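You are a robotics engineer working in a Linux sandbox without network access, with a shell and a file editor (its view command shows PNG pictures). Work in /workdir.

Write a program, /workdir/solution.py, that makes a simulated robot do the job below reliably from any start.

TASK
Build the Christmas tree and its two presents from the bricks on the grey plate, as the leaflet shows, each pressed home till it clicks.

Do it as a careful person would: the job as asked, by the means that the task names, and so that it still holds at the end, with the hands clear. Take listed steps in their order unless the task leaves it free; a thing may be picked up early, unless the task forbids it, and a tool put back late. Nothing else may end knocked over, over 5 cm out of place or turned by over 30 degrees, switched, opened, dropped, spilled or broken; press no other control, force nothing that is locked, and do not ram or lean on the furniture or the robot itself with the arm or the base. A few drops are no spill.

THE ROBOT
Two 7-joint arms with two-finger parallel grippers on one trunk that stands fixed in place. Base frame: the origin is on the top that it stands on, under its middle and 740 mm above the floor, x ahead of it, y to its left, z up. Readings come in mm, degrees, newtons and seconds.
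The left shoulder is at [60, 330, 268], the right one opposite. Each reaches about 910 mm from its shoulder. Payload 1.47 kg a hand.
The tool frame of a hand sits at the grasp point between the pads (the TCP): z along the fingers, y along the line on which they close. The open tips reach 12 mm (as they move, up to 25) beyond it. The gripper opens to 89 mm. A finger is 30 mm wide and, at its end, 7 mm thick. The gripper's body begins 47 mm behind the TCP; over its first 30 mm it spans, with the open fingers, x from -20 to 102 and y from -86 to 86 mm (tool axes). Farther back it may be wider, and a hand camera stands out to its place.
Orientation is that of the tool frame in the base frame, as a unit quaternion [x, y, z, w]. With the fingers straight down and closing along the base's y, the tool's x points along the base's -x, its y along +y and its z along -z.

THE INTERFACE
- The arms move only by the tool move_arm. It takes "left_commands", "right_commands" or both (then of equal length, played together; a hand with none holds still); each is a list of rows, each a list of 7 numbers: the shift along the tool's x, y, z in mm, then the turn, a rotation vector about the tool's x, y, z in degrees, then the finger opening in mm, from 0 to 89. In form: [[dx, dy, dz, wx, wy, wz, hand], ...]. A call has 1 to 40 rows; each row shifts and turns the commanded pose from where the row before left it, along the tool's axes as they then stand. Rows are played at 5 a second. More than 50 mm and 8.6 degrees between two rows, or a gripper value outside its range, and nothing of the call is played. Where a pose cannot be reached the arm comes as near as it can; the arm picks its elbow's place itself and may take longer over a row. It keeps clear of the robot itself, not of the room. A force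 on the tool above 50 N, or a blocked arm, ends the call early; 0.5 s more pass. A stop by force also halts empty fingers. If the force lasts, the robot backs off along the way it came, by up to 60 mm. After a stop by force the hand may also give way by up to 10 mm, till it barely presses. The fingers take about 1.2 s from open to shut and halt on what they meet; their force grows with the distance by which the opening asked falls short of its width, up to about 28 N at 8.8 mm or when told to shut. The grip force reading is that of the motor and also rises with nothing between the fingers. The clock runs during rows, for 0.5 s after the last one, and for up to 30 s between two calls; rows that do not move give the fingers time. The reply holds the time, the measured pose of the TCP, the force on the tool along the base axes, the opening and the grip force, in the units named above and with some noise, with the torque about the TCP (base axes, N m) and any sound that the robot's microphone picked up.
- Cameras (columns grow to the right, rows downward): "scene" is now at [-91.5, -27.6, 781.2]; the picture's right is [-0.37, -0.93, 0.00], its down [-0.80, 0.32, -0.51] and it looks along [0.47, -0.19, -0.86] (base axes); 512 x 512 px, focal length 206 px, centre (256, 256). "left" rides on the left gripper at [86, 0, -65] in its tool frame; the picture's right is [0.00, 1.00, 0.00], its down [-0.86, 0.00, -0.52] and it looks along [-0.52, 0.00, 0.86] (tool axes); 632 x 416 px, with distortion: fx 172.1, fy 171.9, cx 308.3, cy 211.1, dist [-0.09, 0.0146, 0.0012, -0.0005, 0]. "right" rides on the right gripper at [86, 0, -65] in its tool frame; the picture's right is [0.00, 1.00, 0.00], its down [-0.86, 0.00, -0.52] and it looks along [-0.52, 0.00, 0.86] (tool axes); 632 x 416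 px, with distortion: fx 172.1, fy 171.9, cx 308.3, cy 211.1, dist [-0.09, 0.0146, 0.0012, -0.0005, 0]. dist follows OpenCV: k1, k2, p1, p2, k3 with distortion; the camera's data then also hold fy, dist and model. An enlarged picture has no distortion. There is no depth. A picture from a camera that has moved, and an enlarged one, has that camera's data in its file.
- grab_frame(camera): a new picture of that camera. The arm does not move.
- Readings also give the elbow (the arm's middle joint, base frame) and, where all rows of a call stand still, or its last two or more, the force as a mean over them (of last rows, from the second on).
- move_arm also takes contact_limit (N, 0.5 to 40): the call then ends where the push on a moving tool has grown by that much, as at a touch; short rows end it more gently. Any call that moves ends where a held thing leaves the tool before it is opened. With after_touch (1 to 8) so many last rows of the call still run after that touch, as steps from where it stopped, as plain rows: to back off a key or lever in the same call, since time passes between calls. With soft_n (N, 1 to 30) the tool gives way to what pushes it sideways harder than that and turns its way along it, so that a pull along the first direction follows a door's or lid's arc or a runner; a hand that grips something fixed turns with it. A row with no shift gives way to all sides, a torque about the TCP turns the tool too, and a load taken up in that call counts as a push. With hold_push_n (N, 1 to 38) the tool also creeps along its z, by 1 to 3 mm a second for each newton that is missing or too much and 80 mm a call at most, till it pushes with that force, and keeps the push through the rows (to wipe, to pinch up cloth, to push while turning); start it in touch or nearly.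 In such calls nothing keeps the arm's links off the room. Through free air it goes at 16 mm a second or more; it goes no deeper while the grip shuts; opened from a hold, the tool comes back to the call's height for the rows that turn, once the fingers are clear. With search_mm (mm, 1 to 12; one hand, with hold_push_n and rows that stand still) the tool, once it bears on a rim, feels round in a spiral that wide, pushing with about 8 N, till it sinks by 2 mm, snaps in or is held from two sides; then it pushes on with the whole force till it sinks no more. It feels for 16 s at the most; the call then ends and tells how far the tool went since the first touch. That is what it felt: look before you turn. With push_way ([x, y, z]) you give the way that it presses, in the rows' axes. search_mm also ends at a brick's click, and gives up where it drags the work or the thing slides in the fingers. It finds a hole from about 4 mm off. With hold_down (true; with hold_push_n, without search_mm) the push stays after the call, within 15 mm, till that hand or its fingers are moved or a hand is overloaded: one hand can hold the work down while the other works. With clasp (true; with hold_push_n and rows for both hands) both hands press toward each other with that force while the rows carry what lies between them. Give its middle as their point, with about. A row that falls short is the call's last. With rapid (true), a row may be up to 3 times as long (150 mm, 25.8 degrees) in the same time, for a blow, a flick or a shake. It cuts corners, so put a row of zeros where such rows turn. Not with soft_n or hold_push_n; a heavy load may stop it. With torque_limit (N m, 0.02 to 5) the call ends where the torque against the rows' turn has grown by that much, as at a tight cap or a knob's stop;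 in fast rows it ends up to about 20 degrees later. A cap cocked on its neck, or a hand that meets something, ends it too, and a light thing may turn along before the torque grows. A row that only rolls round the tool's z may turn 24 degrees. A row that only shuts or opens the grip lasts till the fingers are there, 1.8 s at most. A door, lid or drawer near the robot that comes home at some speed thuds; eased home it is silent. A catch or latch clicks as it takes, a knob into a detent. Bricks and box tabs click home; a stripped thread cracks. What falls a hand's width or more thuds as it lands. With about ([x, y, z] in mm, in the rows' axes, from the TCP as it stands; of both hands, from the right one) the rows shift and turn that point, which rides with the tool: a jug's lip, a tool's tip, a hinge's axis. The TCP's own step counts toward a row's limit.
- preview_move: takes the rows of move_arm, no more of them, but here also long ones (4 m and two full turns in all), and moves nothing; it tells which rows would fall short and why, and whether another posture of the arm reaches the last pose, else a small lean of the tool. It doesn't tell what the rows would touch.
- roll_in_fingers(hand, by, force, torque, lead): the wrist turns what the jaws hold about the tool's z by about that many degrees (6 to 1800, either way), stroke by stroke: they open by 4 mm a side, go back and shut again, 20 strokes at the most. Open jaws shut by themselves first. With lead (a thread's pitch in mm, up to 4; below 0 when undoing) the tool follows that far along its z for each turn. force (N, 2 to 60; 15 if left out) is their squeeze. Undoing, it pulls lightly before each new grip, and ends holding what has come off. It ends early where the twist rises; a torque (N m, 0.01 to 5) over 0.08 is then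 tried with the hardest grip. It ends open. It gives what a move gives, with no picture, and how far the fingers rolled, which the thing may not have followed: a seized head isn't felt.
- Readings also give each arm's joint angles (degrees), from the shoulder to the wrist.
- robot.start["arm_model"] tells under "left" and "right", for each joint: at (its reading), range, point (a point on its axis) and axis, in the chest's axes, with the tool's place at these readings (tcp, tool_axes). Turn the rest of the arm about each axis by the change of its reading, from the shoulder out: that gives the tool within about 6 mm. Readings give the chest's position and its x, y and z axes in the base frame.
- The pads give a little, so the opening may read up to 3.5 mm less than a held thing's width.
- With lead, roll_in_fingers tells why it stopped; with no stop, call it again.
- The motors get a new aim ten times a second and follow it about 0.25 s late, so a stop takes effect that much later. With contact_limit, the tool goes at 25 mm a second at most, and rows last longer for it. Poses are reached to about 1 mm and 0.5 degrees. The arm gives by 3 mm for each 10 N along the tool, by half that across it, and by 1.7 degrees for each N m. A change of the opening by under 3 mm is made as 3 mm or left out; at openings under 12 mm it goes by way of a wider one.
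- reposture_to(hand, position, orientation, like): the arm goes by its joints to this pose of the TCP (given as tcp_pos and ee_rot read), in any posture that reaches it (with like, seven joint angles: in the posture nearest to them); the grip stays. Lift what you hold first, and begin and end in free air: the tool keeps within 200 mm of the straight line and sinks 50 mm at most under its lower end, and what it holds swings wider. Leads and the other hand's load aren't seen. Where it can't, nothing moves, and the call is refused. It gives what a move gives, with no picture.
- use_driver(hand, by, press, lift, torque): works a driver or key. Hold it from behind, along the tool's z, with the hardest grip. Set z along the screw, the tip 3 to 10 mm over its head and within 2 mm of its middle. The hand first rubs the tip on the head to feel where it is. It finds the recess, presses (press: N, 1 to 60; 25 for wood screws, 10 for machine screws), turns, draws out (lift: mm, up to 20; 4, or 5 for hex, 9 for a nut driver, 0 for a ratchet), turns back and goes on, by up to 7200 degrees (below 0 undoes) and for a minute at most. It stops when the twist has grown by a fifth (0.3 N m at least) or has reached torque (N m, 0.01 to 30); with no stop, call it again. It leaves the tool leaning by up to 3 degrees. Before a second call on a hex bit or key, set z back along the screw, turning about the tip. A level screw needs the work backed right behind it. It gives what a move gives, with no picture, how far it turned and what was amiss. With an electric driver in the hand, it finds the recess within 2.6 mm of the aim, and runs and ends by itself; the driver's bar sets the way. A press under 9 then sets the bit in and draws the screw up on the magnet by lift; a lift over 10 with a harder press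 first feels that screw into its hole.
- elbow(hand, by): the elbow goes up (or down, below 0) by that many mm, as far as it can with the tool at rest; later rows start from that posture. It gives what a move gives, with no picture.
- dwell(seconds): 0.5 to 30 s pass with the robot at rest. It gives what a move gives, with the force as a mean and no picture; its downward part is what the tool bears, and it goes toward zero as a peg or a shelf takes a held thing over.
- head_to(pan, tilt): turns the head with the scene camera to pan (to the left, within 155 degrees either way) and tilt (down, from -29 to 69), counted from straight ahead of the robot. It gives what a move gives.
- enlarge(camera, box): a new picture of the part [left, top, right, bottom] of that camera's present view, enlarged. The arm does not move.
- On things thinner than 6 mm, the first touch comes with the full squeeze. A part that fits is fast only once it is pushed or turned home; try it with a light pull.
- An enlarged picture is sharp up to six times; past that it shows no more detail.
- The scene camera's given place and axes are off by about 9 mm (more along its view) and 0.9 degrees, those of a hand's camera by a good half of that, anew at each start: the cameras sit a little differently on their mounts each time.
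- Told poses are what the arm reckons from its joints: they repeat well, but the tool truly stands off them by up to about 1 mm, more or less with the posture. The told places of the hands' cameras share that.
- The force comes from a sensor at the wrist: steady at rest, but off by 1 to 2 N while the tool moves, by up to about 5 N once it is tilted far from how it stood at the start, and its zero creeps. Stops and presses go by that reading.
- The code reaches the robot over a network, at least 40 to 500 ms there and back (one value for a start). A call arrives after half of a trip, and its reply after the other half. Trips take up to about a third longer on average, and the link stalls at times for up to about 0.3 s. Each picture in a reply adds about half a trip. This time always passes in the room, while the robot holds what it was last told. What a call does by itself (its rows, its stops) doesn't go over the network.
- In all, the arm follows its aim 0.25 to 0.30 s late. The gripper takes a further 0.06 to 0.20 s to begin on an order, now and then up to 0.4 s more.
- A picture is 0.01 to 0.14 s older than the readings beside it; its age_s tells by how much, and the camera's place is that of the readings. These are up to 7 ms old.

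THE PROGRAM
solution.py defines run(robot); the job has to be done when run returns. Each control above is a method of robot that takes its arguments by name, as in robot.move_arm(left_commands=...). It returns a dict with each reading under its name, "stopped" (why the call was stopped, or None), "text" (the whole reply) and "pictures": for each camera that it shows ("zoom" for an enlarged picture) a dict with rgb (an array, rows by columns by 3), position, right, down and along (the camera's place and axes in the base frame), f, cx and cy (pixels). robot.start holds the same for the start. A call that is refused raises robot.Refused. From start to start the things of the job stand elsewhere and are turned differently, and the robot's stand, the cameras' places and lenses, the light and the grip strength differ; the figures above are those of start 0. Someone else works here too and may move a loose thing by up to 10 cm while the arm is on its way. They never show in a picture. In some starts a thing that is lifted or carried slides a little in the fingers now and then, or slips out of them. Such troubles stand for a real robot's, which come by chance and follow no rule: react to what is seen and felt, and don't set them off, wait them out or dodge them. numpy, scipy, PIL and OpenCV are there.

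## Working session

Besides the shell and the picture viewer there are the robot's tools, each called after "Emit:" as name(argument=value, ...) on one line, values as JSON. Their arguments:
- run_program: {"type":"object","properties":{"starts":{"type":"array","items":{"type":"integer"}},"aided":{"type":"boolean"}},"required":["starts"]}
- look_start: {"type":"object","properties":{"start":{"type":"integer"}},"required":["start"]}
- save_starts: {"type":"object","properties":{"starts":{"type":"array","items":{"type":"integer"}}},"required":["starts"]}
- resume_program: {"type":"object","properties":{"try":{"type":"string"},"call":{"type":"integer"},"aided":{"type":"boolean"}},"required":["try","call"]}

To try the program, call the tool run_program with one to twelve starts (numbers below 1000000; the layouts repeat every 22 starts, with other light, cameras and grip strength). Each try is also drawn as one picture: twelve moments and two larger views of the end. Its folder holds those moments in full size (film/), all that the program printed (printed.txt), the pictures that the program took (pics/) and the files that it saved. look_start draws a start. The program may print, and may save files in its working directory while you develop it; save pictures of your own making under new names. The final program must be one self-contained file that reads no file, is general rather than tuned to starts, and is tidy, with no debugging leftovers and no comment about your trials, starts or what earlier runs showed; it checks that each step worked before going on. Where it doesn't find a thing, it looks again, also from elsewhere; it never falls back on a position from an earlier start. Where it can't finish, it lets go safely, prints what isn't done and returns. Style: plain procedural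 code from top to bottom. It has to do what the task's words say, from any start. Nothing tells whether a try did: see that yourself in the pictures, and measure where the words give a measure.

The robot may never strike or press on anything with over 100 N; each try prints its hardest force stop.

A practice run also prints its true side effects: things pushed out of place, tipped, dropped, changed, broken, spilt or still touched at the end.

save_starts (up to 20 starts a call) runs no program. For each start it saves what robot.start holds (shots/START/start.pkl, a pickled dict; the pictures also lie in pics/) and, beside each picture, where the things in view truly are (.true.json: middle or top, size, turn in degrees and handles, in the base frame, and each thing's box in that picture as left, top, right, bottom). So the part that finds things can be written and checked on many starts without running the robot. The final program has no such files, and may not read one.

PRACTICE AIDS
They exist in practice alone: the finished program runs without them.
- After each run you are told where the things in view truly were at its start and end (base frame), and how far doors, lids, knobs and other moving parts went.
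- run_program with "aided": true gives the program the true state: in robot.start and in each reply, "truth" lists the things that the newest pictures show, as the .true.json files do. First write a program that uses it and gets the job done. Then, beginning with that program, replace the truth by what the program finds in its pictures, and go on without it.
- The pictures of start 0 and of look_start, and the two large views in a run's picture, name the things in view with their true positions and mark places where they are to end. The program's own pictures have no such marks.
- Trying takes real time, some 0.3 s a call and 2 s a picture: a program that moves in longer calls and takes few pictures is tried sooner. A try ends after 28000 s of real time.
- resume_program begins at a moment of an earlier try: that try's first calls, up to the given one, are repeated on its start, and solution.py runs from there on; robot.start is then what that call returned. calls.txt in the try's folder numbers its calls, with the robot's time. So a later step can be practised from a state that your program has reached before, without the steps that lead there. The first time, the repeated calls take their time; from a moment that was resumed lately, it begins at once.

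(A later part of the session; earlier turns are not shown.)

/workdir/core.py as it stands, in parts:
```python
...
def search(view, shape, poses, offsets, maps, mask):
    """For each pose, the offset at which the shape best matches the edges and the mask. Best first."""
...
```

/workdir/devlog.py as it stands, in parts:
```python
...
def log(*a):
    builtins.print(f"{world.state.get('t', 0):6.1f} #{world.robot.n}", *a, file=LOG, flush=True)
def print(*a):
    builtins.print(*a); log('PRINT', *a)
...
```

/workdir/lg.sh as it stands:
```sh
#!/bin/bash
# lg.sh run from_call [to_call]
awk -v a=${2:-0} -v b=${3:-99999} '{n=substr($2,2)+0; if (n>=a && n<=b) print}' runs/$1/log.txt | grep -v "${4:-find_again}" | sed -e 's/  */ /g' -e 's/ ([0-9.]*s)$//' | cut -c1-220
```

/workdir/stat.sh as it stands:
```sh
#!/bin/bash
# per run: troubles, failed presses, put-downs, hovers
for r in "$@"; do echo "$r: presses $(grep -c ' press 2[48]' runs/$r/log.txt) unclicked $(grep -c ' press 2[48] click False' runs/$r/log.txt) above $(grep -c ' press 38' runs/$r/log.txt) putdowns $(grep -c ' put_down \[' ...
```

```bash
cd /workdir; ./stat.sh 033_start1{00,01,02,03,04,05,06,07,08,09,10} | cut -c1-150; r=033_start104; n=$(grep "met something" runs/$r/log.txt | head -1 | awk '{print substr($2,2)}'); ./lg.sh $r $((n-8)) $((n+22)) 'find_again'; r=033_start108; n=$(grep "not seen" runs/$r/log.txt | head -1 | awk '{print substr($2,2)}'); ./lg.sh $r $((n-14)) $((n+22)) 'find_again'
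```

```text
033_start100: presses 13 unclicked 1 above 0 putdowns 0 hover 2 calib 1 done 12 end 469.9
033_start101: presses 13 unclicked 1 above 0 putdowns 3 hover 0 calib 1 done 12 end 479.0
033_start102: presses 12 unclicked 0 above 0 putdowns 1 hover 0 calib 1 done 12 end 586.1
 174.0 #105 reposture_to {} stopped: stopped (left hand): the held thing left the tool; the commanded pose is now the measured one heard: None {} []
 176.4 #105 PRINT Trouble with the orange 2x2 brick: the arm did not arrive: stopped (left hand): the held thing left the tool; the commanded pose is 
033_start103: presses 13 unclicked 1 above 0 putdowns 2 hover 0 calib 1 done 12 end 554.8
033_start104: presses 15 unclicked 3 above 0 putdowns 0 hover 0 calib 2 done 12 end 533.8
 283.7 #236 PRINT Trouble with the green slope brick: the fingers did not close on the brick.
 384.9 #303 PRINT Trouble with the green 2x2 brick: the fingers met something beside the brick.
033_start105: presses 13 unclicked 3 above 0 putdowns 2 hover 0 calib 1 done 12 end 597.5
033_start106: presses 13 unclicked 1 above 0 putdowns 2 hover 0 calib 1 done 12 end 418.9
033_start107: presses 12 unclicked 0 above 0 putdowns 2 hover 0 calib 1 done 12 end 550.8
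033_start108: presses 14 unclicked 2 above 0 putdowns 3 hover 0 calib 1 done 12 end 691.4
 409.1 #241 PRINT Trouble with the green slope brick: the brick is not seen between the fingers.
 409.1 #242 reposture_to {} stopped: stopped (left hand): the held thing left the tool; the commanded pose is now the measured one heard: None {} []
 411.3 #242 PRINT Trouble with backing off: the arm did not arrive: stopped (left hand): the held thing left the tool; the commanded pose is now the m
033_start109: presses 12 unclicked 0 above 0 putdowns 3 hover 0 calib 1 done 12 end 462.7
033_start110: presses 12 unclicked 0 above 0 putdowns 3 hover 0 calib 1 done 12 end 603.5
 441.3 #297 reposture_to {} stopped: stopped (right hand): the held thing left the tool; the commanded pose is now the measured one heard: thud {} []
 445.2 #297 PRINT Trouble with the red 2x2 brick: the arm did not arrive: stopped (right hand): the held thing left the tool; the commanded pose is no
 363.2 #296 search_build [506.3 82.1 9.7 88.4 0.3] 0.84
 363.2 #296 locate_build [506.3 82.1 9.8 88.4 0.2] 0.84
 363.2 #296 height_over_seat 0.16509860156806777 [0.88, 0.83]
 363.2 #296 build_step DONE ('green', 'slope')
 363.2 #296 plan_pick lim 1 left green 2x2 [ 617.2 -282.7 -0.4 33.3 0.5] grip [-18.16 -0. 35.51 42.89 -42.89 -82.39] gap 47 cost 19.9 q [ 63. 53. -19. 80. 125. 16. -115.]
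 378.2 #301 plan_pick lim 1 left green 2x2 [ 620.1 -281.8 -0.4 33.5 0.9] grip [-12.59 0. 36.49 42.89 -42.89 -82.39] gap 47 cost 23.9 q [ 63. 54. -19. 80. 126. 15. -117.]
 384.9 #303 build_step TROUBLE the fingers met something beside the brick
 384.9 #303 PRINT Trouble with the green 2x2 brick: the fingers met something beside the brick.
 393.2 #311 search_build [506.2 82.9 11.1 88.4 0.4] 0.70
 393.2 #313 identify red [ 525. -124. 20.] 1532 None False -> 2x2 [ 526.4 -123.5 11.7 -13.4 0.4] 0.87
 393.2 #314 identify yellow [ 454. -223. 20.] 914 None False -> round [ 451.2 -225.2 10.5 26.9 0.7] 0.83
 393.2 #315 identify green [ 617. -274. 20.] 1621 None False -> 2x2 [ 617.3 -283.2 0.3 33.1 0.5] 0.84
 393.2 #317 identify blue [461. 370. 20.] 1789 None False -> 2x2 [461. 370.9 9.3 71. 0.8] 0.86
 393.2 #317 survey 4 missing {}
 393.2 #317 plan_pick lim 1 right green 2x2 [ 617.3 -283.2 0.3 33.1 0.5] grip [ 0. -0. 32.65 0. 0. -90. ] gap 47 cost 0.0 q [ 5. 26. -0. 105. -1. 49. 62.]
 408.7 #322 plan_pick lim 1 right green 2x2 [ 618.8 -282.5 -0.1 33.4 0.4] grip [ 0. 0. 32.65 0. 0. -90. ] gap 47 cost 0.0 q [ 5. 26. 0. 105. 0. 49. 61.]
 388.6 #227 move_arm {'hold_push_n': 23.8} stopped: None heard: click {} [[0.7, -0.2, 23.6]]
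 392.3 #228 press 28 click True grip force 27.8
 392.3 #229 sight off [-0.33 0.13 0.23 0.15 -0.07 -0.09] m [0.8, 0.86] grip [ 0.05 -0.16 32.88 -0.35 0.24 -179.61] plate [ 520.6 204.6 9.5 -179.8 0.2]
 392.3 #229 press_held True
 395.9 #232 search_build [ 520.6 204.9 10.1 -179.8 0.2] 0.82
 395.9 #232 locate_build [ 520.6 204.9 10.1 -179.8 0.2] 0.82
 395.9 #232 height_over_seat -0.07457751854222366 [0.84, 0.84]
 395.9 #232 build_step DONE ('green', '2x4')
 395.9 #232 plan_pick lim 1 left green slope [387.6 131.6 10.1 1.8 0.5] grip [ 0. -0. 32.65 -0. 0. 0. ] gap 47 cost 0.0 q [ 31. -4. 0. 145. 1. 40. 32.]
 401.7 #236 plan_pick lim 1 left green slope [387.6 131.3 9.7 1.7 1.2] grip [-0. 0. 32.65 -0. 0. -0. ] gap 47 cost 0.0 q [ 31. -4. 0. 144. 1. 41. 31.]
 409.1 #241 look_at_held TROUBLE the brick is not seen between the fingers
 409.1 #241 build_step TROUBLE the brick is not seen between the fingers
 409.1 #241 PRINT Trouble with the green slope brick: the brick is not seen between the fingers.
 409.1 #241 plan_put_down [388.5 183.6 10. 0. 0. ] [388.5 183.6 10. 0. 0. ]
 409.1 #242 reposture_to {} stopped: stopped (left hand): the held thing left the tool; the commanded pose is now the measured one heard: None {} []
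 411.3 #242 put_down TROUBLE the arm did not arrive: stopped (left hand): the held thing left the tool; the commanded pose is now the measured one
 411.3 #242 PRINT Trouble with backing off: the arm did not arrive: stopped (left hand): the held thing left the tool; the commanded pose is now the measured one.
 416.1 #247 search_build [519.8 205.2 11.1 180. 0.3] 0.76
 416.1 #249 identify red [697. 206. 20.] 1561 None False -> 2x2 [695.8 207.7 11.8 75. 0.5] 0.90
 416.1 #249 identify yellow [761. 248. 20.] 707 None False -> round [769.4 247.7 10.8 7.4 0.5] 0.84
 416.1 #250 identify green [386. 131. 20.] 1587 None False -> slope [386.7 132. 10.5 2.2 0.9] 0.93
 416.1 #251 identify green [731. 131. 20.] 1461 None False -> slope [734.4 132.1 10.1 2. 0.8] 0.88
 416.1 #252 identify green [866. 123. 20.] 1694 None False -> 2x2 [875.8 117.4 -0.7 84.1 0.7] 0.84
 416.1 #254 identify blue [257. 305. 20.] 1667 None False -> 2x2 [258.9 305.5 11.5 66.5 0.6] 0.91
 416.1 #254 survey 6 missing {}
 416.1 #254 plan_pick lim 1 left green slope [386.7 132. 10.5 2.2 0.9] grip [ 0. -0. 32.65 -0. 0. 0. ] gap 47 cost 0.0 q [ 31. -5. 0. 146. 1. 39. 32.]
 431.6 #257 plan_pick lim 1 left green slope [387.8 130.7 9.6 1.8 1. ] grip [-0. -0. 32.65 0. 0. 0. ] gap 47 cost 0.0 q [ 31. -4. 0. 144. 1. 41. 32.]
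 438.9 #262 look_at_held [-0.03 -0.2 32.52 -0.02 0.3 0.32] 0.86 gap 31.6
```

```bash
cd /workdir; for r in 033_start105 033_start104 033_start108; do for n in $(grep " press 2[48] click False" runs/$r/log.txt | awk '{print substr($2,2)}'); do echo "== $r"; ./lg.sh $r $((n-8)) $((n+12)) 'find_again\|search_build\|plan_pick\|locate' | sed -e 's/ plate \[.*//' ; done; done
```

```text
== 033_start105
 101.1 #57 sight off [-0.61 0.2 7.06 -0.25 0.45 -0.1 ] m [0.88, 0.93] grip [ 0.54 -0.03 32.19 0.25 0.19 -179.99]
 103.1 #59 sight off [ 0.58 -0.14 7.01 -0.02 -0.35 -0.1 ] m [0.87, 0.93] grip [ 0.52 -0.02 32.2 0.49 0.2 -179.99]
 107.3 #61 touch_down True [ -0.36 -0.02 3.51 0.55 0.15 179.9 ]
 116.4 #65 press 28 click False grip force 21.4
 116.4 #66 sight off [ 0.02 0.05 0.71 -0.04 0.29 0.03] m [0.87, 0.94] grip [ 0.3 -0. 27.86 0.81 -0.03 -180. ]
 116.4 #66 press_held False
 120.2 #69 height_over_seat 0.8962314561670499 [0.85, 0.85]
 120.2 #69 build_step DONE ('red', '2x4')
 132.3 #77 look_at_held [ 0.72 -0.02 33.02 0.26 0.05 -180. ] 0.91 gap 31.7
== 033_start105
 557.7 #336 sight off [ 0.52 -0.35 8.06 -0.19 0.22 -0.3 ] m [0.86, 0.87] grip [ -3.37 0.06 33.52 -0.51 0.53 -90.1 ]
 562.0 #338 touch_down True [ 0.5 -0.46 3.37 -0.02 0.22 0.19]
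 573.7 #343 press 24 click False grip force 21.0
 573.7 #344 sight off [ 1.33 -0.03 3.73 -0.25 0.49 0.15] m [0.86, 0.84] grip [ -3.5 0.19 28.19 -0.94 -0.1 -90.1 ]
 575.7 #346 sight off [ 1.38 0.04 6.68 -0.27 0.5 0.2 ] m [0.86, 0.86] grip [ -3.53 0.17 28.18 -0.95 -0.07 -90.15]
 577.6 #348 sight off [ 0.53 -0.43 6.91 -0.09 -0.16 0.08] m [0.83, 0.86] grip [ -3.44 0.18 28.12 -1. -0.02 -90.04]
 582.2 #350 touch_down True [ 0.38 0.11 2.9 -0.17 -0.24 0.08]
 592.5 #355 reposture_to {} stopped: None heard: click, pop {} []
 593.8 #355 press 24 click False grip force 21.0
== 033_start105
 577.6 #348 sight off [ 0.53 -0.43 6.91 -0.09 -0.16 0.08] m [0.83, 0.86] grip [ -3.44 0.18 28.12 -1. -0.02 -90.04]
 582.2 #350 touch_down True [ 0.38 0.11 2.9 -0.17 -0.24 0.08]
 592.5 #355 reposture_to {} stopped: None heard: click, pop {} []
 593.8 #355 press 24 click False grip force 21.0
 593.8 #356 sight off [-0. 0.51 -0.24 -0.26 -0.81 0.05] m [0.86, 0.86] grip [ -3.45 0.2 28.09 -0.89 -0.12 -90.06]
 593.8 #356 press_held False
 597.5 #359 height_over_seat 0.6269251588758153 [0.85, 0.84]
 597.5 #359 build_step DONE ('blue', '2x2')
== 033_start104
 169.1 #147 sight off [ 2.02 -0.43 7.07 0.09 0.14 -0.24] m [0.76, 0.84] grip [-2.8 -0.14 32.83 -0.01 1.38 0.1 ]
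 171.8 #149 touch_down True [-0.99 0.34 3.97 0.09 0.14 -0.24]
 181.6 #154 press 24 click False grip force 27.7
 181.6 #155 sight off [-0.4 0.82 3.57 -0.99 0.86 -0.04] m [0.77, 0.85] grip [-2.76 -0.16 32.8 -0.01 1.46 0.1 ]
 182.6 #157 sight off [-0.31 1.33 6.86 -0.92 0.88 -0. ] m [0.77, 0.85] grip [-2.8 -0.15 32.81 -0.01 1.42 0.06]
 183.7 #159 sight off [ 2.38 -0.18 7.02 -0.28 -0.2 -0.13] m [0.77, 0.85] grip [-2.68 -0.14 32.73 -0.01 1.57 0.13]
 186.8 #161 touch_down True [-1.19 0.4 4.03 0.13 -0.11 0.03]
 196.5 #166 press 24 click False grip force 27.8
== 033_start104
 183.7 #159 sight off [ 2.38 -0.18 7.02 -0.28 -0.2 -0.13] m [0.77, 0.85] grip [-2.68 -0.14 32.73 -0.01 1.57 0.13]
 186.8 #161 touch_down True [-1.19 0.4 4.03 0.13 -0.11 0.03]
 196.5 #166 press 24 click False grip force 27.8
 196.5 #167 sight off [-0.24 1.48 3.65 -0.34 1.12 0.07] m [0.78, 0.85] grip [-2.75 -0.15 32.68 -0.02 1.51 0.31]
 197.5 #169 sight off [-0.23 1.27 6.66 -0.33 1.08 0.05] m [0.78, 0.84] grip [-2.69 -0.15 32.64 -0.03 1.55 0.34]
 198.6 #171 sight off [ 1.88 0.78 7.95 -0.21 -0.01 0.07] m [0.77, 0.84] grip [-2.69 -0.18 32.64 -0.03 1.56 0.38]
 201.9 #173 touch_down True [-0.42 0.45 2.97 -0.22 0.16 0.07]
 204.1 #175 move_arm {'hold_push_n': 14.399999999999999} stopped: None heard: click {} [[-0.4, -0.5, 13.4]]
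 207.2 #176 press 24 click True grip force 27.9
 207.2 #177 sight off [-0.81 0.05 -0.31 0.06 0.72 0.03] m [0.78, 0.84] grip [-3.05 -0.24 32.81 -0.03 1.04 0.3 ]
 207.2 #177 press_held True
== 033_start104
 338.2 #275 sight off [1.8 0.26 6.82 0.13 0.47 0.06] m [0.78, 0.86] grip [-2.56 -0.02 32.21 0.02 -0.36 -0.1 ]
 340.7 #277 touch_down True [-0.44 0.61 4.41 0.3 -0.01 0.06]
 350.5 #282 press 24 click False grip force 27.9
 350.5 #283 sight off [-0.26 0.52 4.13 -0.8 0.88 0.3 ] m [0.81, 0.86] grip [-2.58 -0.01 32.17 0.01 -0.48 0.03]
 351.5 #285 sight off [-0.28 0.59 7.18 -0.75 0.98 0.18] m [0.81, 0.87] grip [-2.56 0.01 32.11 0.01 -0.52 0.12]
 352.5 #287 sight off [ 2.54 0.3 6.49 0.17 -0.09 0.22] m [0.83, 0.85] grip [-2.63 -0.02 32.22 0.01 -0.51 0.05]
 355.6 #289 touch_down True [-0.21 -0.31 3.41 0.09 -0.01 0.22]
 357.8 #291 move_arm {'hold_push_n': 14.399999999999999} stopped: None heard: click {} [[0.4, 0.0, 12.4]]
 360.9 #292 press 24 click True grip force 27.5
 360.9 #293 sight off [ 0.44 -0.13 0.4 0. -0.44 0.26] m [0.84, 0.88] grip [-2. 0.03 31.86 -0. 0.32 0.2 ]
 360.9 #293 press_held True
== 033_start108
 184.6 #107 sight off [ 0.08 -0.89 7.23 -0.12 -0.05 -0.02] m [0.74, 0.88] grip [ 0.19 -0.11 32.93 0.09 0.68 0.22]
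 188.7 #109 touch_down True [ -0.44 0.65 4.33 -0.28 -0.37 179.87]
 199.9 #114 press 24 click False grip force 27.9
 199.9 #115 sight off [ 0.72 -0.98 4.28 0.33 -0.42 0.1 ] m [0.77, 0.87] grip [ 0.16 -0.13 32.95 0.11 0.81 0.16]
 201.9 #117 sight off [ 0.8 -0.97 7.32 0.36 -0.43 0.13] m [0.76, 0.88] grip [ 0.22 -0.16 32.87 0.14 0.78 0.12]
 203.8 #119 sight off [ 0.19 -0.15 7.25 0.18 0.08 0.03] m [0.76, 0.88] grip [ 0.21 -0.15 32.88 0.15 0.76 0.21]
 208.0 #121 touch_down True [ -0.5 0.24 3.25 0.12 -0.29 -179.97]
 210.6 #123 move_arm {'hold_push_n': 14.399999999999999} stopped: None heard: click {} [[-1.1, 0.8, 14.8]]
 214.3 #124 press 24 click True grip force 28.1
 214.3 #125 sight off [ 0.04 -0.03 0.12 0.07 -0.16 0.21] m [0.76, 0.88] grip [-0.04 -0.17 33.06 0.16 0.7 0.2 ]
 214.3 #125 press_held True
== 033_start108
 291.1 #173 sight off [ 3.03 -0.33 7.13 -0.01 -0.23 0.12] m [0.81, 0.83] grip [ 2.98 -0.26 32.82 0.21 -0.31 -179.02]
 294.9 #175 touch_down True [ 0.32 -0.04 4.83 -0.01 -0.23 0.12]
 306.2 #180 press 24 click False grip force 28.4
 306.2 #181 sight off [ 0.91 -0.24 4.58 -0.53 0.45 -0.13] m [0.82, 0.85] grip [ 3.17 -0.21 32.58 0.13 -0.32 -179.09]
 308.1 #183 sight off [ 1.06 -0.27 7.43 -0.53 0.47 -0.12] m [0.82, 0.83] grip [ 3.01 -0.23 32.73 0.13 -0.32 -179.1 ]
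 309.9 #185 sight off [ 2.33 0.34 7.09 0.12 0.22 -0.21] m [0.79, 0.83] grip [ 2.79 -0.24 32.97 0.07 -0.33 -179.01]
 314.3 #187 touch_down True [-0.14 -0.17 3. 0.12 0.33 -0.21]
 316.8 #189 move_arm {'hold_push_n': 14.399999999999999} stopped: None heard: click {} [[-1.0, 0.9, 13.7]]
 320.5 #190 press 24 click True grip force 27.7
 320.5 #191 sight off [ 0.09 -0.19 0.01 -0.34 0.16 -0.22] m [0.83, 0.84] grip [ 2.64 -0.24 33.09 -0.02 -0.34 -178.99]
 320.5 #191 press_held True
```

```bash
cd /workdir; cat > tmp/e8.py <<'E'
import glob,re,collections
C=collections.defaultdict(collections.Counter); G=collections.Counter()
for f in sorted(glob.glob('runs/02[3-9]*/log.txt')+glob.glob('runs/03*/log.txt')):
    L=open(f).read().splitlines(); last=None; pend=[]
    gs=[]
    for l in L:
        m=re.search(r"hold_push_n': ([\d.]+).*heard: (.*?) \{",l)
        if m and 'click' in m[2]: last=round(float(m[1]),1)
        if 'pop' in l: print(f,l[:130])
        if 'click' in l and 'heard' in l and 'hold_push' not in l: print(f,l[:130])
        m=re.search(r' press (\d+) click (\w+) grip force ([\d.]+)',l)
        if m: pend.append((m[1],last if m[2]=='True' else 'no')); last=None; gs.append(float(m[3]))
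        m=re.search(r"DONE \('(\w+)', '(\w+)'\)",l)
        if m:
            for p in pend: C[m[1],m[2]][p]+=1
            if not pend or pend[-1][1]=='no': print(f,'UNCLICKED',l[:60])
            pend=[]
    if gs: G[round(sorted(gs)[len(gs)//2])]+=1
for k,v in C.items(): print(k,sorted(v.items(),key=str))
print(sorted(G.items()))
E
python3 tmp/e8.py
```

```text
runs/023_start1/log.txt UNCLICKED  108.7 #58 build_step DONE ('red', '2x4') (19.2s)
runs/023_start2/log.txt  489.4 #293     move_arm {'hold_push_n': 16.8} stopped: None heard: click, pop, click {} [[-0.5, -0.2, 16.5]]
runs/025_start33/log.txt UNCLICKED  240.9 #174 build_step DONE ('green', '2x4') (1.5s)
runs/033_start105/log.txt UNCLICKED  120.2 #69 build_step DONE ('red', '2x4') (7.6s)
runs/033_start105/log.txt  592.5 #355     reposture_to {} stopped: None heard: click, pop {} []
runs/033_start105/log.txt  592.5 #355     reposture_to {} stopped: None heard: click, pop {} []
runs/033_start105/log.txt UNCLICKED  597.5 #359 build_step DONE ('blue', '2x2') (2.5s)
('red', '2x4') [(('28', 'no'), 3), (('28', 23.8), 31), (('28', 28.0), 5), (('38', 22.8), 1)]
('green', '2x6') [(('28', 23.8), 39)]
('orange', '2x2') [(('24', 'no'), 3), (('24', 14.4), 33), (('24', 20.4), 1), (('28', 16.8), 5)]
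('green', 'slope') [(('24', 'no'), 7), (('24', 14.4), 118), (('24', 20.4), 18), (('28', 'no'), 4), (('28', 16.8), 18), (('28', 23.8), 1), (('28', 8.4), 1)]
('green', '2x4') [(('28', 'no'), 1), (('28', 23.8), 38)]
('green', '2x2') [(('24', 'no'), 3), (('24', 14.4), 32), (('24', 24.0), 1), (('28', 'no'), 1), (('28', 16.8), 5)]
('yellow', 'round') [(('24', 14.4), 32), (('24', 20.4), 1), (('28', 16.8), 5)]
('red', '2x2') [(('24', 'no'), 8), (('24', 14.4), 32), (('28', 'no'), 4), (('28', 16.8), 5)]
('blue', '2x2') [(('24', 'no'), 4), (('24', 14.4), 28), (('24', 20.4), 2), (('24', 24.0), 1), (('28', 'no'), 1), (('28', 16.8), 4)]
[(21, 1), (23, 2), (25, 1), (26, 1), (28, 34)]
```

```bash
cd /workdir && wc -l src/*.py && cat src/00_head.py src/30_move.py
```

```text
   60 src/00_head.py
  195 src/10_geom.py
  213 src/20_arm.py
   79 src/30_move.py
  151 src/40_see.py
   63 src/42_search.py
  142 src/50_bricks.py
  153 src/55_survey.py
  204 src/60_plan.py
  276 src/70_act.py
   95 src/80_run.py
 1631 total
"""Build the brick Christmas tree and its two presents on the grey plate.

Lengths are in mm and angles in degrees. A pose is a 4 x 4 matrix. A brick's frame sits in the middle
of its underside, with z toward the studs and x along its length (down the slope of a sloped brick).
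"""
import functools
import itertools
from collections import Counter
from types import SimpleNamespace

import cv2
import numpy as np
from scipy.optimize import least_squares
from scipy.sparse.csgraph import dijkstra
from scipy.spatial import ConvexHull
from scipy.spatial.transform import Rotation

# ---------------------------------------------------------------- the job

PITCH, HEIGHT, PLATE_HEIGHT, SLOPE_LIP = 16.0, 19.2, 6.4, 7.2
STUD, STUD_RADIUS, HOLE_RADIUS = 4.1, 4.6, 2.92
WALL, TUBE_RADII = 2.8, (4.9, 6.5)  # as seen from below
INSET = 0.28  # a brick's rounded edges show this far inside its grid
BOARD, RIM = (330.0, 142.5, 10.0), 6.0  # half its length and width, and its height

# Studs along x and y, and the turn after which the part looks the same again.
KINDS = {"plate": (8, 6, 180), "2x6": (6, 2, 180), "2x4": (4, 2, 180),
         "2x2": (2, 2, 90), "round": (2, 2, 90), "slope": (2, 2, 360)}

# The leaflet's steps in their order: colour, kind, x, y on the plate, layer, turn.
STEPS = [("red", "2x4", 0, 16, 0, 0),
         ("green", "2x6", 0, 16, 1, 0),
         ("orange", "2x2", 0, 16, 2, 0),
         ("green", "slope", 32, 16, 2, 0),
         ("green", "slope", -32, 16, 2, 180),
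         ("green", "2x4", 0, 16, 3, 0),
         ("green", "slope", 16, 16, 4, 0),
         ("green", "slope", -16, 16, 4, 180),
         ("green", "2x2", 0, 16, 5, 0),
         ("yellow", "round", 0, 16, 6, 0),
         ("red", "2x2", 48, -32, 0, 0),
         ("blue", "2x2", -48, -32, 0, 0)]

# Each colour's range of hue, saturation and brightness.
COLOURS = {"red": (-20, 11, 0.42, 1, 0.1, 2), "orange": (11, 29.5, 0.74, 1, 0.15, 2),
           "yellow": (29.5, 60, 0.76, 1, 0.15, 2), "green": (80, 165, 0.27, 1, 0.08, 2),
           "blue": (205, 250, 0.4, 1, 0.12, 2), "grey": (0, 360, 0, 0.19, 0.25, 2),
           "card": (0, 360, 0, 0.3, 0.25, 2), "mat": (0, 360, 0, 0.45, 0, 0.55), "glare": (0, 360, 0, 1, 0.93, 2)}
BRICK_COLOURS = ("red", "orange", "yellow", "green", "blue")

HANDS = ("left", "right")

# What the program knows: the last readings, the cameras' corrections and where things are.
world = SimpleNamespace()


class Trouble(Exception):
    """A step did not work out as planned."""


# ---------------------------------------------------------------- moving

def tool_pose(hand):
    T = shift(*world.state[hand + "_tcp_pos"])
    T[:3, :3] = Rotation.from_quat(world.state[hand + "_ee_rot"]).as_matrix()
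    return T


def joint_angles(hand):
    return np.array(world.state[hand + "_joint angles"], float)


def play(hand, rows, **options):
    """Play rows of shifts and turns at the hand's present opening. Returns why they were stopped, if they were."""
    commands = [[float(v) for v in row] + [float(world.gap[hand])] for row in rows]
    world.state = world.robot.move_arm(**{hand + "_commands": commands}, **options)
    for row in rows:
        world.aim[hand] = world.aim[hand] @ untwist(row)
    if world.state["stopped"] or deviation(world.aim[hand], tool_pose(hand)) > 3:
        world.aim[hand] = tool_pose(hand)
    return world.state["stopped"]


def rows_between(start, goal, step=25):
    """Rows that take the tool along a straight line."""
    way = twist(inverse(start) @ goal)
    count = int(max(np.linalg.norm(way[:3]) / step, np.linalg.norm(way[3:]) / 6)) + 1
    return [np.r_[turn(*(-way[3:] * i / count))[:3, :3] @ way[:3], way[3:]] / count for i in range(count)]


def move_straight(hand, goal, step=25, **options):
    return play(hand, rows_between(world.aim[hand], goal, step), **options)


def set_gap(hand, gap):
    if gap != world.gap[hand]:
        world.gap[hand] = gap
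        play(hand, [np.zeros(6)])


def aim_at(hand, T, joints):
    """Send the arm to a pose by its joints."""
    world.state = world.robot.reposture_to(hand=hand, position=T[:3, 3].tolist(), like=joints.tolist(),
                                           orientation=Rotation.from_matrix(T[:3, :3]).as_quat().tolist())
    world.aim[hand] = tool_pose(hand) if world.state["stopped"] else T


def relax(hand):
    """Take any load off the arm by aiming it at where it is."""
    aim_at(hand, tool_pose(hand), joint_angles(hand))


def swing(hand, goal):
    """Go to a posture by the joints, in legs so short that the tool stays near a straight line."""
    start = joint_angles(hand)
    way = forward(hand, np.linspace(start, goal, 9))[0]
    places = way[:, :3, 3]
    stray = np.linalg.norm(places - np.linspace(places[0], places[-1], 9), axis=1).max()
    sag = min(places[0, 2], places[-1, 2]) - places[:, 2].min()
    if stray > 110 or sag > 25:
        swing(hand, (start + goal) / 2)
        swing(hand, goal)
        return
    aim_at(hand, way[-1], goal)
    if world.state["stopped"] or np.linalg.norm(tool_pose(hand)[:3, 3] - places[-1]) > 8:
        raise Trouble(f"the arm did not arrive: {world.state['stopped']}")


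def travel(hand, goal):
    """Take the arm to a posture along a clear path."""
    for stop in plan_path(hand, goal):
        swing(hand, stop)


def park(hand):
    if np.abs(joint_angles(hand) - PARKED).max() > 15:
        travel(hand, PARKED)
```

```bash
cd /workdir && cat src/70_act.py src/80_run.py
```

```text
# ---------------------------------------------------------------- picking, putting down and pressing in

def look_at_held(hand, also=np.zeros((0, 3))):
    """A view of the held brick and of these points. The grip is measured in it."""
    held = world.held[hand]
    shape = SHAPES[held.kind]
    view = look(hand, np.r_[apply(tool_pose(hand) @ held.grip, shape.corners * 1.3 - 3 * UP), also])
    axes = np.abs(held.grip[:3, :3])  # flat between the pads, it can only slide along them and turn in their plane
    freedom, others = np.r_[(3, 1, 3) @ axes, (0.15, 0.7, 0.7) @ axes], bodies(known_parts()[1:])
    T, match = fit_edges(view, shape, view.tool @ held.grip, freedom, 2, others)
    if match < 0.68:
        pivot = view.tool @ shift(z=18)
        poses = [pivot @ turn(y=angle) @ shift(z=-18) @ held.grip for angle in range(-60, 61, 6)]
        offsets = grid(20, 16, 2)[:, [0, 2, 1]] @ view.tool[:3, :3].T
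        maps = evidence(view, 1.4 * pixels_per_mm(view, T))
        found = search(view, shape, poses, offsets, maps, colour_mask(view, held.colour) | colour_mask(view, "glare"))
        slid, better = best_fit(view, shape, found, (3, 3, 3, 4, 4, 4), 2.5, others)
        if better > max(match + 0.08, 0.66):
            T, match = slid, better
    if match < 0.5:
        raise Trouble("the brick is not seen between the fingers")
    held.grip = inverse(view.tool) @ T
    return view


def pick(plan):
    """Take the brick, lift it and see how it sits in the fingers."""
    hand, grasp = plan.hand, plan.grasp
    set_gap(hand, grasp.gap)
    if move_straight(hand, grasp.tool @ shift(z=-22)) or move_straight(hand, grasp.tool, contact_limit=6):
        raise Trouble("the fingers met something beside the brick")
    if deviation(grasp.tool, tool_pose(hand)) > 3:
        raise Trouble("the hand did not get to the brick")
    set_gap(hand, 0)
    if abs(world.state[hand + "_finger_gap"] - grasp.width + 1) > 4:
        raise Trouble("the fingers did not close on the brick")
    forget(plan.brick)
    world.last_grasp = None
    world.held[hand] = SimpleNamespace(colour=plan.brick.colour, kind=plan.brick.kind, limit=plan.limit,
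                                       grip=grasp.grip, width=grasp.width)
    up, back = (45, 0) if tilt(grasp.tool @ FINGERS_DOWN) < 20 else (20, 40)
    if move_straight(hand, shift(z=up) @ tool_pose(hand) @ shift(z=-back), step=15):
        raise Trouble(f"lifting the brick failed: {world.state['stopped']}")
    look_at_held(hand)


def over_plate(brick):
    corners = apply(inverse(world.plate) @ brick.pose, SHAPES[brick.kind].corners)
    return (np.abs(corners[:, :2]) < SHAPES["plate"].half).all(1).any()


def choose_pick(step, near, lenient):
    """A plan for a stray brick on the plate, else for the step's brick nearest to a pose, else for one in its way."""
    bricks = sorted(world.loose, key=lambda brick: apart(brick.pose, near))
    wanted = [brick for brick in bricks if belongs(brick, step)]
    if not wanted:
        raise Trouble("it is not in sight")
    beside = sorted((b for b in bricks if not belongs(b, step) and apart(b.pose, wanted[0].pose) < 90),
                    key=lambda brick: apart(brick.pose, wanted[0].pose))
    for choice in (list(filter(over_plate, bricks)), wanted, beside):
        plan = plan_pick(choice, lenient)
        if plan:
            return plan
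    world.shunned.clear()
    raise Trouble("no hand can take it")


def approach(step, lenient):
    """Bring a hand to the next brick to take, look at it, and return the plan that holds for how it lies now."""
    seen_from = None
    for _ in range(5):
        plan = choose_pick(step, world.plate if seen_from is None else seen_from, lenient)
        hand, look_from = plan.hand, plan.grasp.tool @ shift(z=-LOOK_BACK)
        if seen_from is not None and deviation(look_from, tool_pose(hand)) < 12:
            return plan
        park(other(hand))
        if hand not in world.calibrated:
            calibrate(hand)
        set_gap(hand, plan.grasp.gap)
        world.last_grasp = hand, plan.grasp.tool
        travel(hand, plan.joints)
        seen_from = plan.brick.pose
        update_bricks(look(hand, around(middle(seen_from), SHAPES[plan.brick.kind].half[0] + 50)))
        if any(missing == step[:2] for missing in missing_bricks()):
            update_bricks(look(hand, around(middle(seen_from), 160)))
    raise Trouble("it keeps turning up elsewhere")


def carry(hand, pose, height):
    """Take the held brick to this height over a pose, in a posture from which it can go straight down."""
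    held = world.held[hand]
    joints, fine = reachable(hand, descent(pose @ inverse(held.grip), height), hand_spheres(held.width), -2)
    if not fine[0]:
        raise Trouble("the arm can't carry the brick there")
    travel(hand, joints[0])


def let_go(hand):
    """Open the fingers a little and draw them back."""
    set_gap(hand, min(89, round(world.state[hand + "_finger_gap"]) + 9))
    world.held[hand] = None
    move_straight(hand, tool_pose(hand) @ shift(z=-DRAW_BACK))


def put_down(hand):
    """Set the held brick down on a free part of the board, as near to upright as it can be."""
    held = world.held[hand]
    pose, brick = plan_put_down(hand)
    world.used_places.append(brick.pose)
    carry(hand, pose, 45)
    look_at_held(hand)
    if not move_straight(hand, shift(z=8) @ pose @ inverse(held.grip), contact_limit=8):
        move_straight(hand, shift(z=-3) @ pose @ inverse(held.grip), step=1.5, contact_limit=3)
    let_go(hand)
    world.loose.append(brick)


def fit_build(view, others, radius=12):
    """Find the plate, and what is built on it up to the next brick's top, within this radius of where it was."""
    ceiling = seat(STEPS[len(world.built)])[2, 3] + HEIGHT + STUD + 1
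    fit = fit_edges(view, build_shape(ceiling), world.plate, (4, 4, 2, 0.3, 0.3, 3), 3, others)
    if fit[1] < 0.74 or radius > PITCH:  # one stud off, it would look much the same
        angles = np.linspace(-1, 1, 1 + 2 * (radius // 12 + 3)) * (radius / 5 + 6)
        fit = max(fit, search_build(view, world.plate, radius, angles, others, ceiling), key=lambda fit: fit[1])
    if fit[1] < 0.58:
        raise Trouble("the plate is not where it was")
    world.plate = fit[0]


def sight(hand, target):
    """Measure the held brick and the build in one view. Returns the brick's pose as seen from its target."""
    held, corners = world.held[hand], build_shape().corners
    beneath = corners[corners[:, 2] > target[2, 3] - 42]
    beneath = np.clip(beneath, target[:3, 3] - 60, target[:3, 3] + [60, 60, 25])
    view = look_at_held(hand, apply(world.plate, beneath))
    brick = view.tool @ held.grip
    fit_build(view, np.r_[moved(brick, SHAPES[held.kind].solids), loose_bodies()])
    return inverse(world.plate @ target) @ brick


def locate_build(hand, step):
    """Make sure where the plate is, in a view of all of it, with the step's brick in the hand or on its seat."""
    held, shape = world.held[hand], SHAPES[step[1]]
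    corners = np.r_[build_shape().corners * [1.3, 1.4, 1], apply(seat(step), shape.corners * 1.4)]
    view = look(hand, apply(world.plate, corners))
    brick = view.tool @ held.grip if held else world.plate @ seat(step) @ shift(z=1)
    others = np.r_[moved(brick, shape.solids), loose_bodies()]
    try:
        fit_build(view, others, 20)
    except Trouble:  # someone may have moved it
        view = look(hand, np.r_[around(world.plate[:3, 3], 190), apply(world.plate, corners)])
        fit_build(view, others, 115)
    return view


def touch_down(hand, depth):
    """Lower the tool gently until it touches something. Returns whether it did."""
    return move_straight(hand, shift(*(-depth * world.plate[:3, 2])) @ world.aim[hand], step=0.8, contact_limit=3)


def press(hand, force):
    """Push down on the build in stages, giving way sideways. Returns whether a brick clicked."""
    start = tool_pose(hand)
    for share in (0.3, 0.6, 0.85, 1):
        down = -world.plate[:3, 2] @ tool_pose(hand)[:3, :3]
        stopped = play(hand, np.zeros((8, 6)), hold_push_n=share * force, soft_n=1, push_way=down.tolist())
        clicked = "click" in str(world.state.get("heard"))
        if clicked or stopped or start[2, 3] - tool_pose(hand)[2, 3] > STUD + 2:
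            break
    relax(hand)
    return clicked


def leans_on_neighbour(step):
    """Whether a step's brick stands back to back with one that is built already."""
    return step[1] == "slope" and any(built[4] == step[4] for built in world.built)


def line_up(hand, step, target, height):
    """Bring the held brick to this height over its target, and correct it by eye until it hangs true."""
    held = world.held[hand]
    wanted = target @ shift(2 * leans_on_neighbour(step), 0, height)  # it comes down clear of the neighbour
    for _ in range(4):
        goal = world.plate @ wanted @ inverse(held.grip)
        if move_straight(hand, goal, contact_limit=8):
            raise Trouble("the brick met something on its way down")
        sight(hand, target)
        if deviation(world.plate @ wanted, goal @ held.grip) < 1:
            return


def press_held(hand, step, target):
    """Find the studs with the held brick and press it onto them. Returns whether it clicked home."""
    held, caught, misjudged = world.held[hand], False, np.zeros(2)
    snug = np.array([-0.5 * leans_on_neighbour(step), 0])  # the neighbour's side guides it
    for nudge in ((0, 0), (0, 0), (0.7, 0), (-0.7, 0), (0, 0.7), (0, -0.7), (1.3, 0), (-1.3, 0)):
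        if not caught:
            line_up(hand, step, target, 7)
            move_straight(hand, world.plate @ target @ shift(*(snug + misjudged + nudge), 6) @ inverse(held.grip))
        touch_down(hand, 9)
        if press(hand, 28 if KINDS[held.kind][0] > 2 else 24):
            world.plate = tool_pose(hand) @ held.grip @ inverse(target)
            return sight(hand, target)[2, 3] < 1.2
        height = sight(hand, target)[2, 3]
        if height < 2.9 or caught:
            return False
        # It stands on the studs, so any other height is an error in depth, along the camera's line of sight.
        eye = (inverse(world.plate @ target) @ tool_pose(hand) @ world.mount[hand])[:3, 3]
        misjudged = np.clip(eye[:2] / eye[2] * (height - STUD), -1, 1)
        move_straight(hand, shift(z=3) @ tool_pose(hand))
        caught = sight(hand, target)[2, 3] < height + 1  # the plate has come along
    raise Trouble("it does not go onto its studs")


def hover(hand, step, target):
    """Carry the held brick over its target. Returns whether the plate and the grip are still as expected."""
    held = world.held[hand]
    expected = world.plate @ target @ inverse(held.grip)
    carry(hand, world.plate @ target, hover_height(step))
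    locate_build(hand, step)
    sight(hand, target)
    return deviation(expected, world.plate @ target @ inverse(held.grip)) < 4


def place(hand, step, target):
    """Lower the held brick to its target, press it on and let go of it. Returns whether it clicked home."""
    if hover_height(step) > 25:  # it has neighbours to pass
        line_up(hand, step, target, hover_height(step))
    clicked = press_held(hand, step, target)
    let_go(hand)
    return clicked


def height_over_seat(view, step):
    """How high this step's brick sits over its seat in this view, or None if it is not there."""
    colour, shape, T = step[0], SHAPES[step[1]], world.plate @ seat(step)
    others = np.r_[bodies((kind, world.plate @ at) for kind, at in build_parts()), loose_bodies()]
    fits = [fit_edges(view, shape, T @ shift(z=z), (0.3, 0.3, 2, 2, 2, 1), 1.2, others) for z in (0, 3)]
    seen, match = max(fits, key=lambda fit: fit[1])
    off = inverse(T) @ seen
    covered = silhouette(view, apply(seen, shape.corners)) > 0
    if match > 0.6 and apart(off, np.eye(4)) < 1.5 and colour_mask(view, colour)[covered].mean() > 0.3:
        return apply(off, rectangle(*shape.half, 0))[:, 2].max()
    return None


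def press_from_above(hand, step):
    """Press a brick that sits on its studs home with the finger tips. Returns whether it clicked."""
    tips = np.array([world.plate @ seat(step) @ shift(z=HEIGHT + 2 * STUD + 5) @ turn(z=angle) @ FINGERS_DOWN
                     for angle in range(0, 360, 180 if step[1] == "slope" else 90)])
    tools = tips @ shift(z=-tip_reach(9))
    joints, fine = reachable(hand, [shift(z=20) @ tools, tools], hand_spheres(44), 3)
    if not fine.any():
        raise Trouble("the finger tips can't get on top of the brick")
    best = np.argmin(np.where(fine, np.abs(joints - joint_angles(hand)).max(1), np.inf))
    travel(hand, joints[best])
    set_gap(hand, 9)
    move_straight(hand, tools[best], contact_limit=6)
    touch_down(hand, 13)
    clicked = press(hand, 38)
    move_straight(hand, shift(z=25) @ tools[best])
    set_gap(hand, 44)
    return clicked


def finish(hand, step, clicked):
    """Check that a brick which was let go is home, and press it again if it is not."""
    for _ in range(3):
        height = height_over_seat(locate_build(hand, step), step)
        if clicked and (height is None or height < 2.6) or height is not None and height < 1:
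            world.built.append(step)
            return
        if height is None:
            break
        clicked = press_from_above(hand, step)
    raise Trouble("the brick is not home")
# ---------------------------------------------------------------- the job from start to end

def sits_on_seat(brick, step):
    off = inverse(world.plate @ seat(step)) @ brick.pose
    symmetry = KINDS[brick.kind][2]
    return (belongs(brick, step) and np.linalg.norm(off[:3, 3] - [0, 0, 2]) < 4 and tilt(off) < 10
            and abs((heading(off) + symmetry / 2) % symmetry - symmetry / 2) < 5)


def build_step(step):
    """Fetch the step's brick, regrasp it until it is held well, and press it in."""
    if any(sits_on_seat(brick, step) for brick in world.loose):
        world.loose = [brick for brick in world.loose if not sits_on_seat(brick, step)]
        hand = next(hand for hand in nearer_hands() if hand in world.calibrated)
        park(other(hand))
        finish(hand, step, press_from_above(hand, step))
        return
    hand = None
    for round_ in range(8):
        if hand is None or world.held[hand] is None:
            plan = approach(step, round_ > 0)
            pick(plan)
            hand = plan.hand
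        held = world.held[hand]
        target = plan_place(hand, step, held.grip, 1, round_ > 0) if belongs(held, step) else None
        if target is None:
            put_down(hand)
        elif hover(hand, step, target):
            finish(hand, step, place(hand, step, target))
            return
    raise Trouble("it could not be taken squarely")


def back_off():
    """After trouble: shun the grasp that failed, raise the hands, and put down what they still hold."""
    if world.last_grasp:
        world.shunned.append(world.last_grasp)
        world.last_grasp = None
    for hand in HANDS:
        if world.held[hand] and world.state[hand + "_finger_gap"] < 12:
            world.held[hand] = None
        if hand_room(tool_pose(hand), carried_spheres(hand), obstacles())[0] < 30:
            if not world.held[hand]:
                set_gap(hand, max(44, min(89, round(world.state[hand + "_finger_gap"]) + 4)))
            move_straight(hand, shift(z=20) @ tool_pose(hand) @ shift(z=-DRAW_BACK))
        if world.held[hand]:
            put_down(hand)


def attempt(what, action, *arguments):
    """Run an action. Returns whether it went well; if not, says what went wrong."""
    try:
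        action(*arguments)
    except (Trouble, world.robot.Refused) as trouble:
        print(f"Trouble with {what}: {trouble}.")
        return False
    return True


def set_out():
    """Raise the hands out of the head camera's view, and find everything."""
    for hand in HANDS:
        move_straight(hand, shift(z=max(0, 430 - tool_pose(hand)[2, 3])) @ tool_pose(hand))
    find_board_and_leaflet()
    world.plate = world.board  # until the plate is found
    for hand in HANDS:
        park(hand)
    survey()


def run(robot):
    world.robot, world.state, world.lenses = robot, robot.start, robot.start["pictures"]
    world.mount = {hand: inverse(tool_pose(hand)) @ told_pose(world.lenses[hand]) for hand in HANDS}
    world.correction = {camera: np.eye(4) for camera in (*HANDS, "scene")}
    world.aim = {hand: tool_pose(hand) for hand in HANDS}
    world.gap, world.held = {hand: 89 for hand in HANDS}, {hand: None for hand in HANDS}
    world.built, world.loose, world.calibrated = [], [], set()
    world.shunned, world.used_places, world.last_grasp = [], [], None
    if not any(attempt("finding the things", set_out) for _ in range(2)):
        print("Nothing is built.")
        return
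    for step in STEPS:
        for _ in range(6):
            if attempt(f"the {step[0]} {step[1]} brick", build_step, step):
                break
            for _ in range(3):
                if attempt("backing off", back_off):
                    break
            attempt("looking around", survey)
        else:
            break
    for hand in HANDS:
        attempt(f"parking the {hand} arm", park, hand)
    for colour, kind, *_ in STEPS[len(world.built):]:
        print(f"Not built in: the {colour} {kind} brick.")
```

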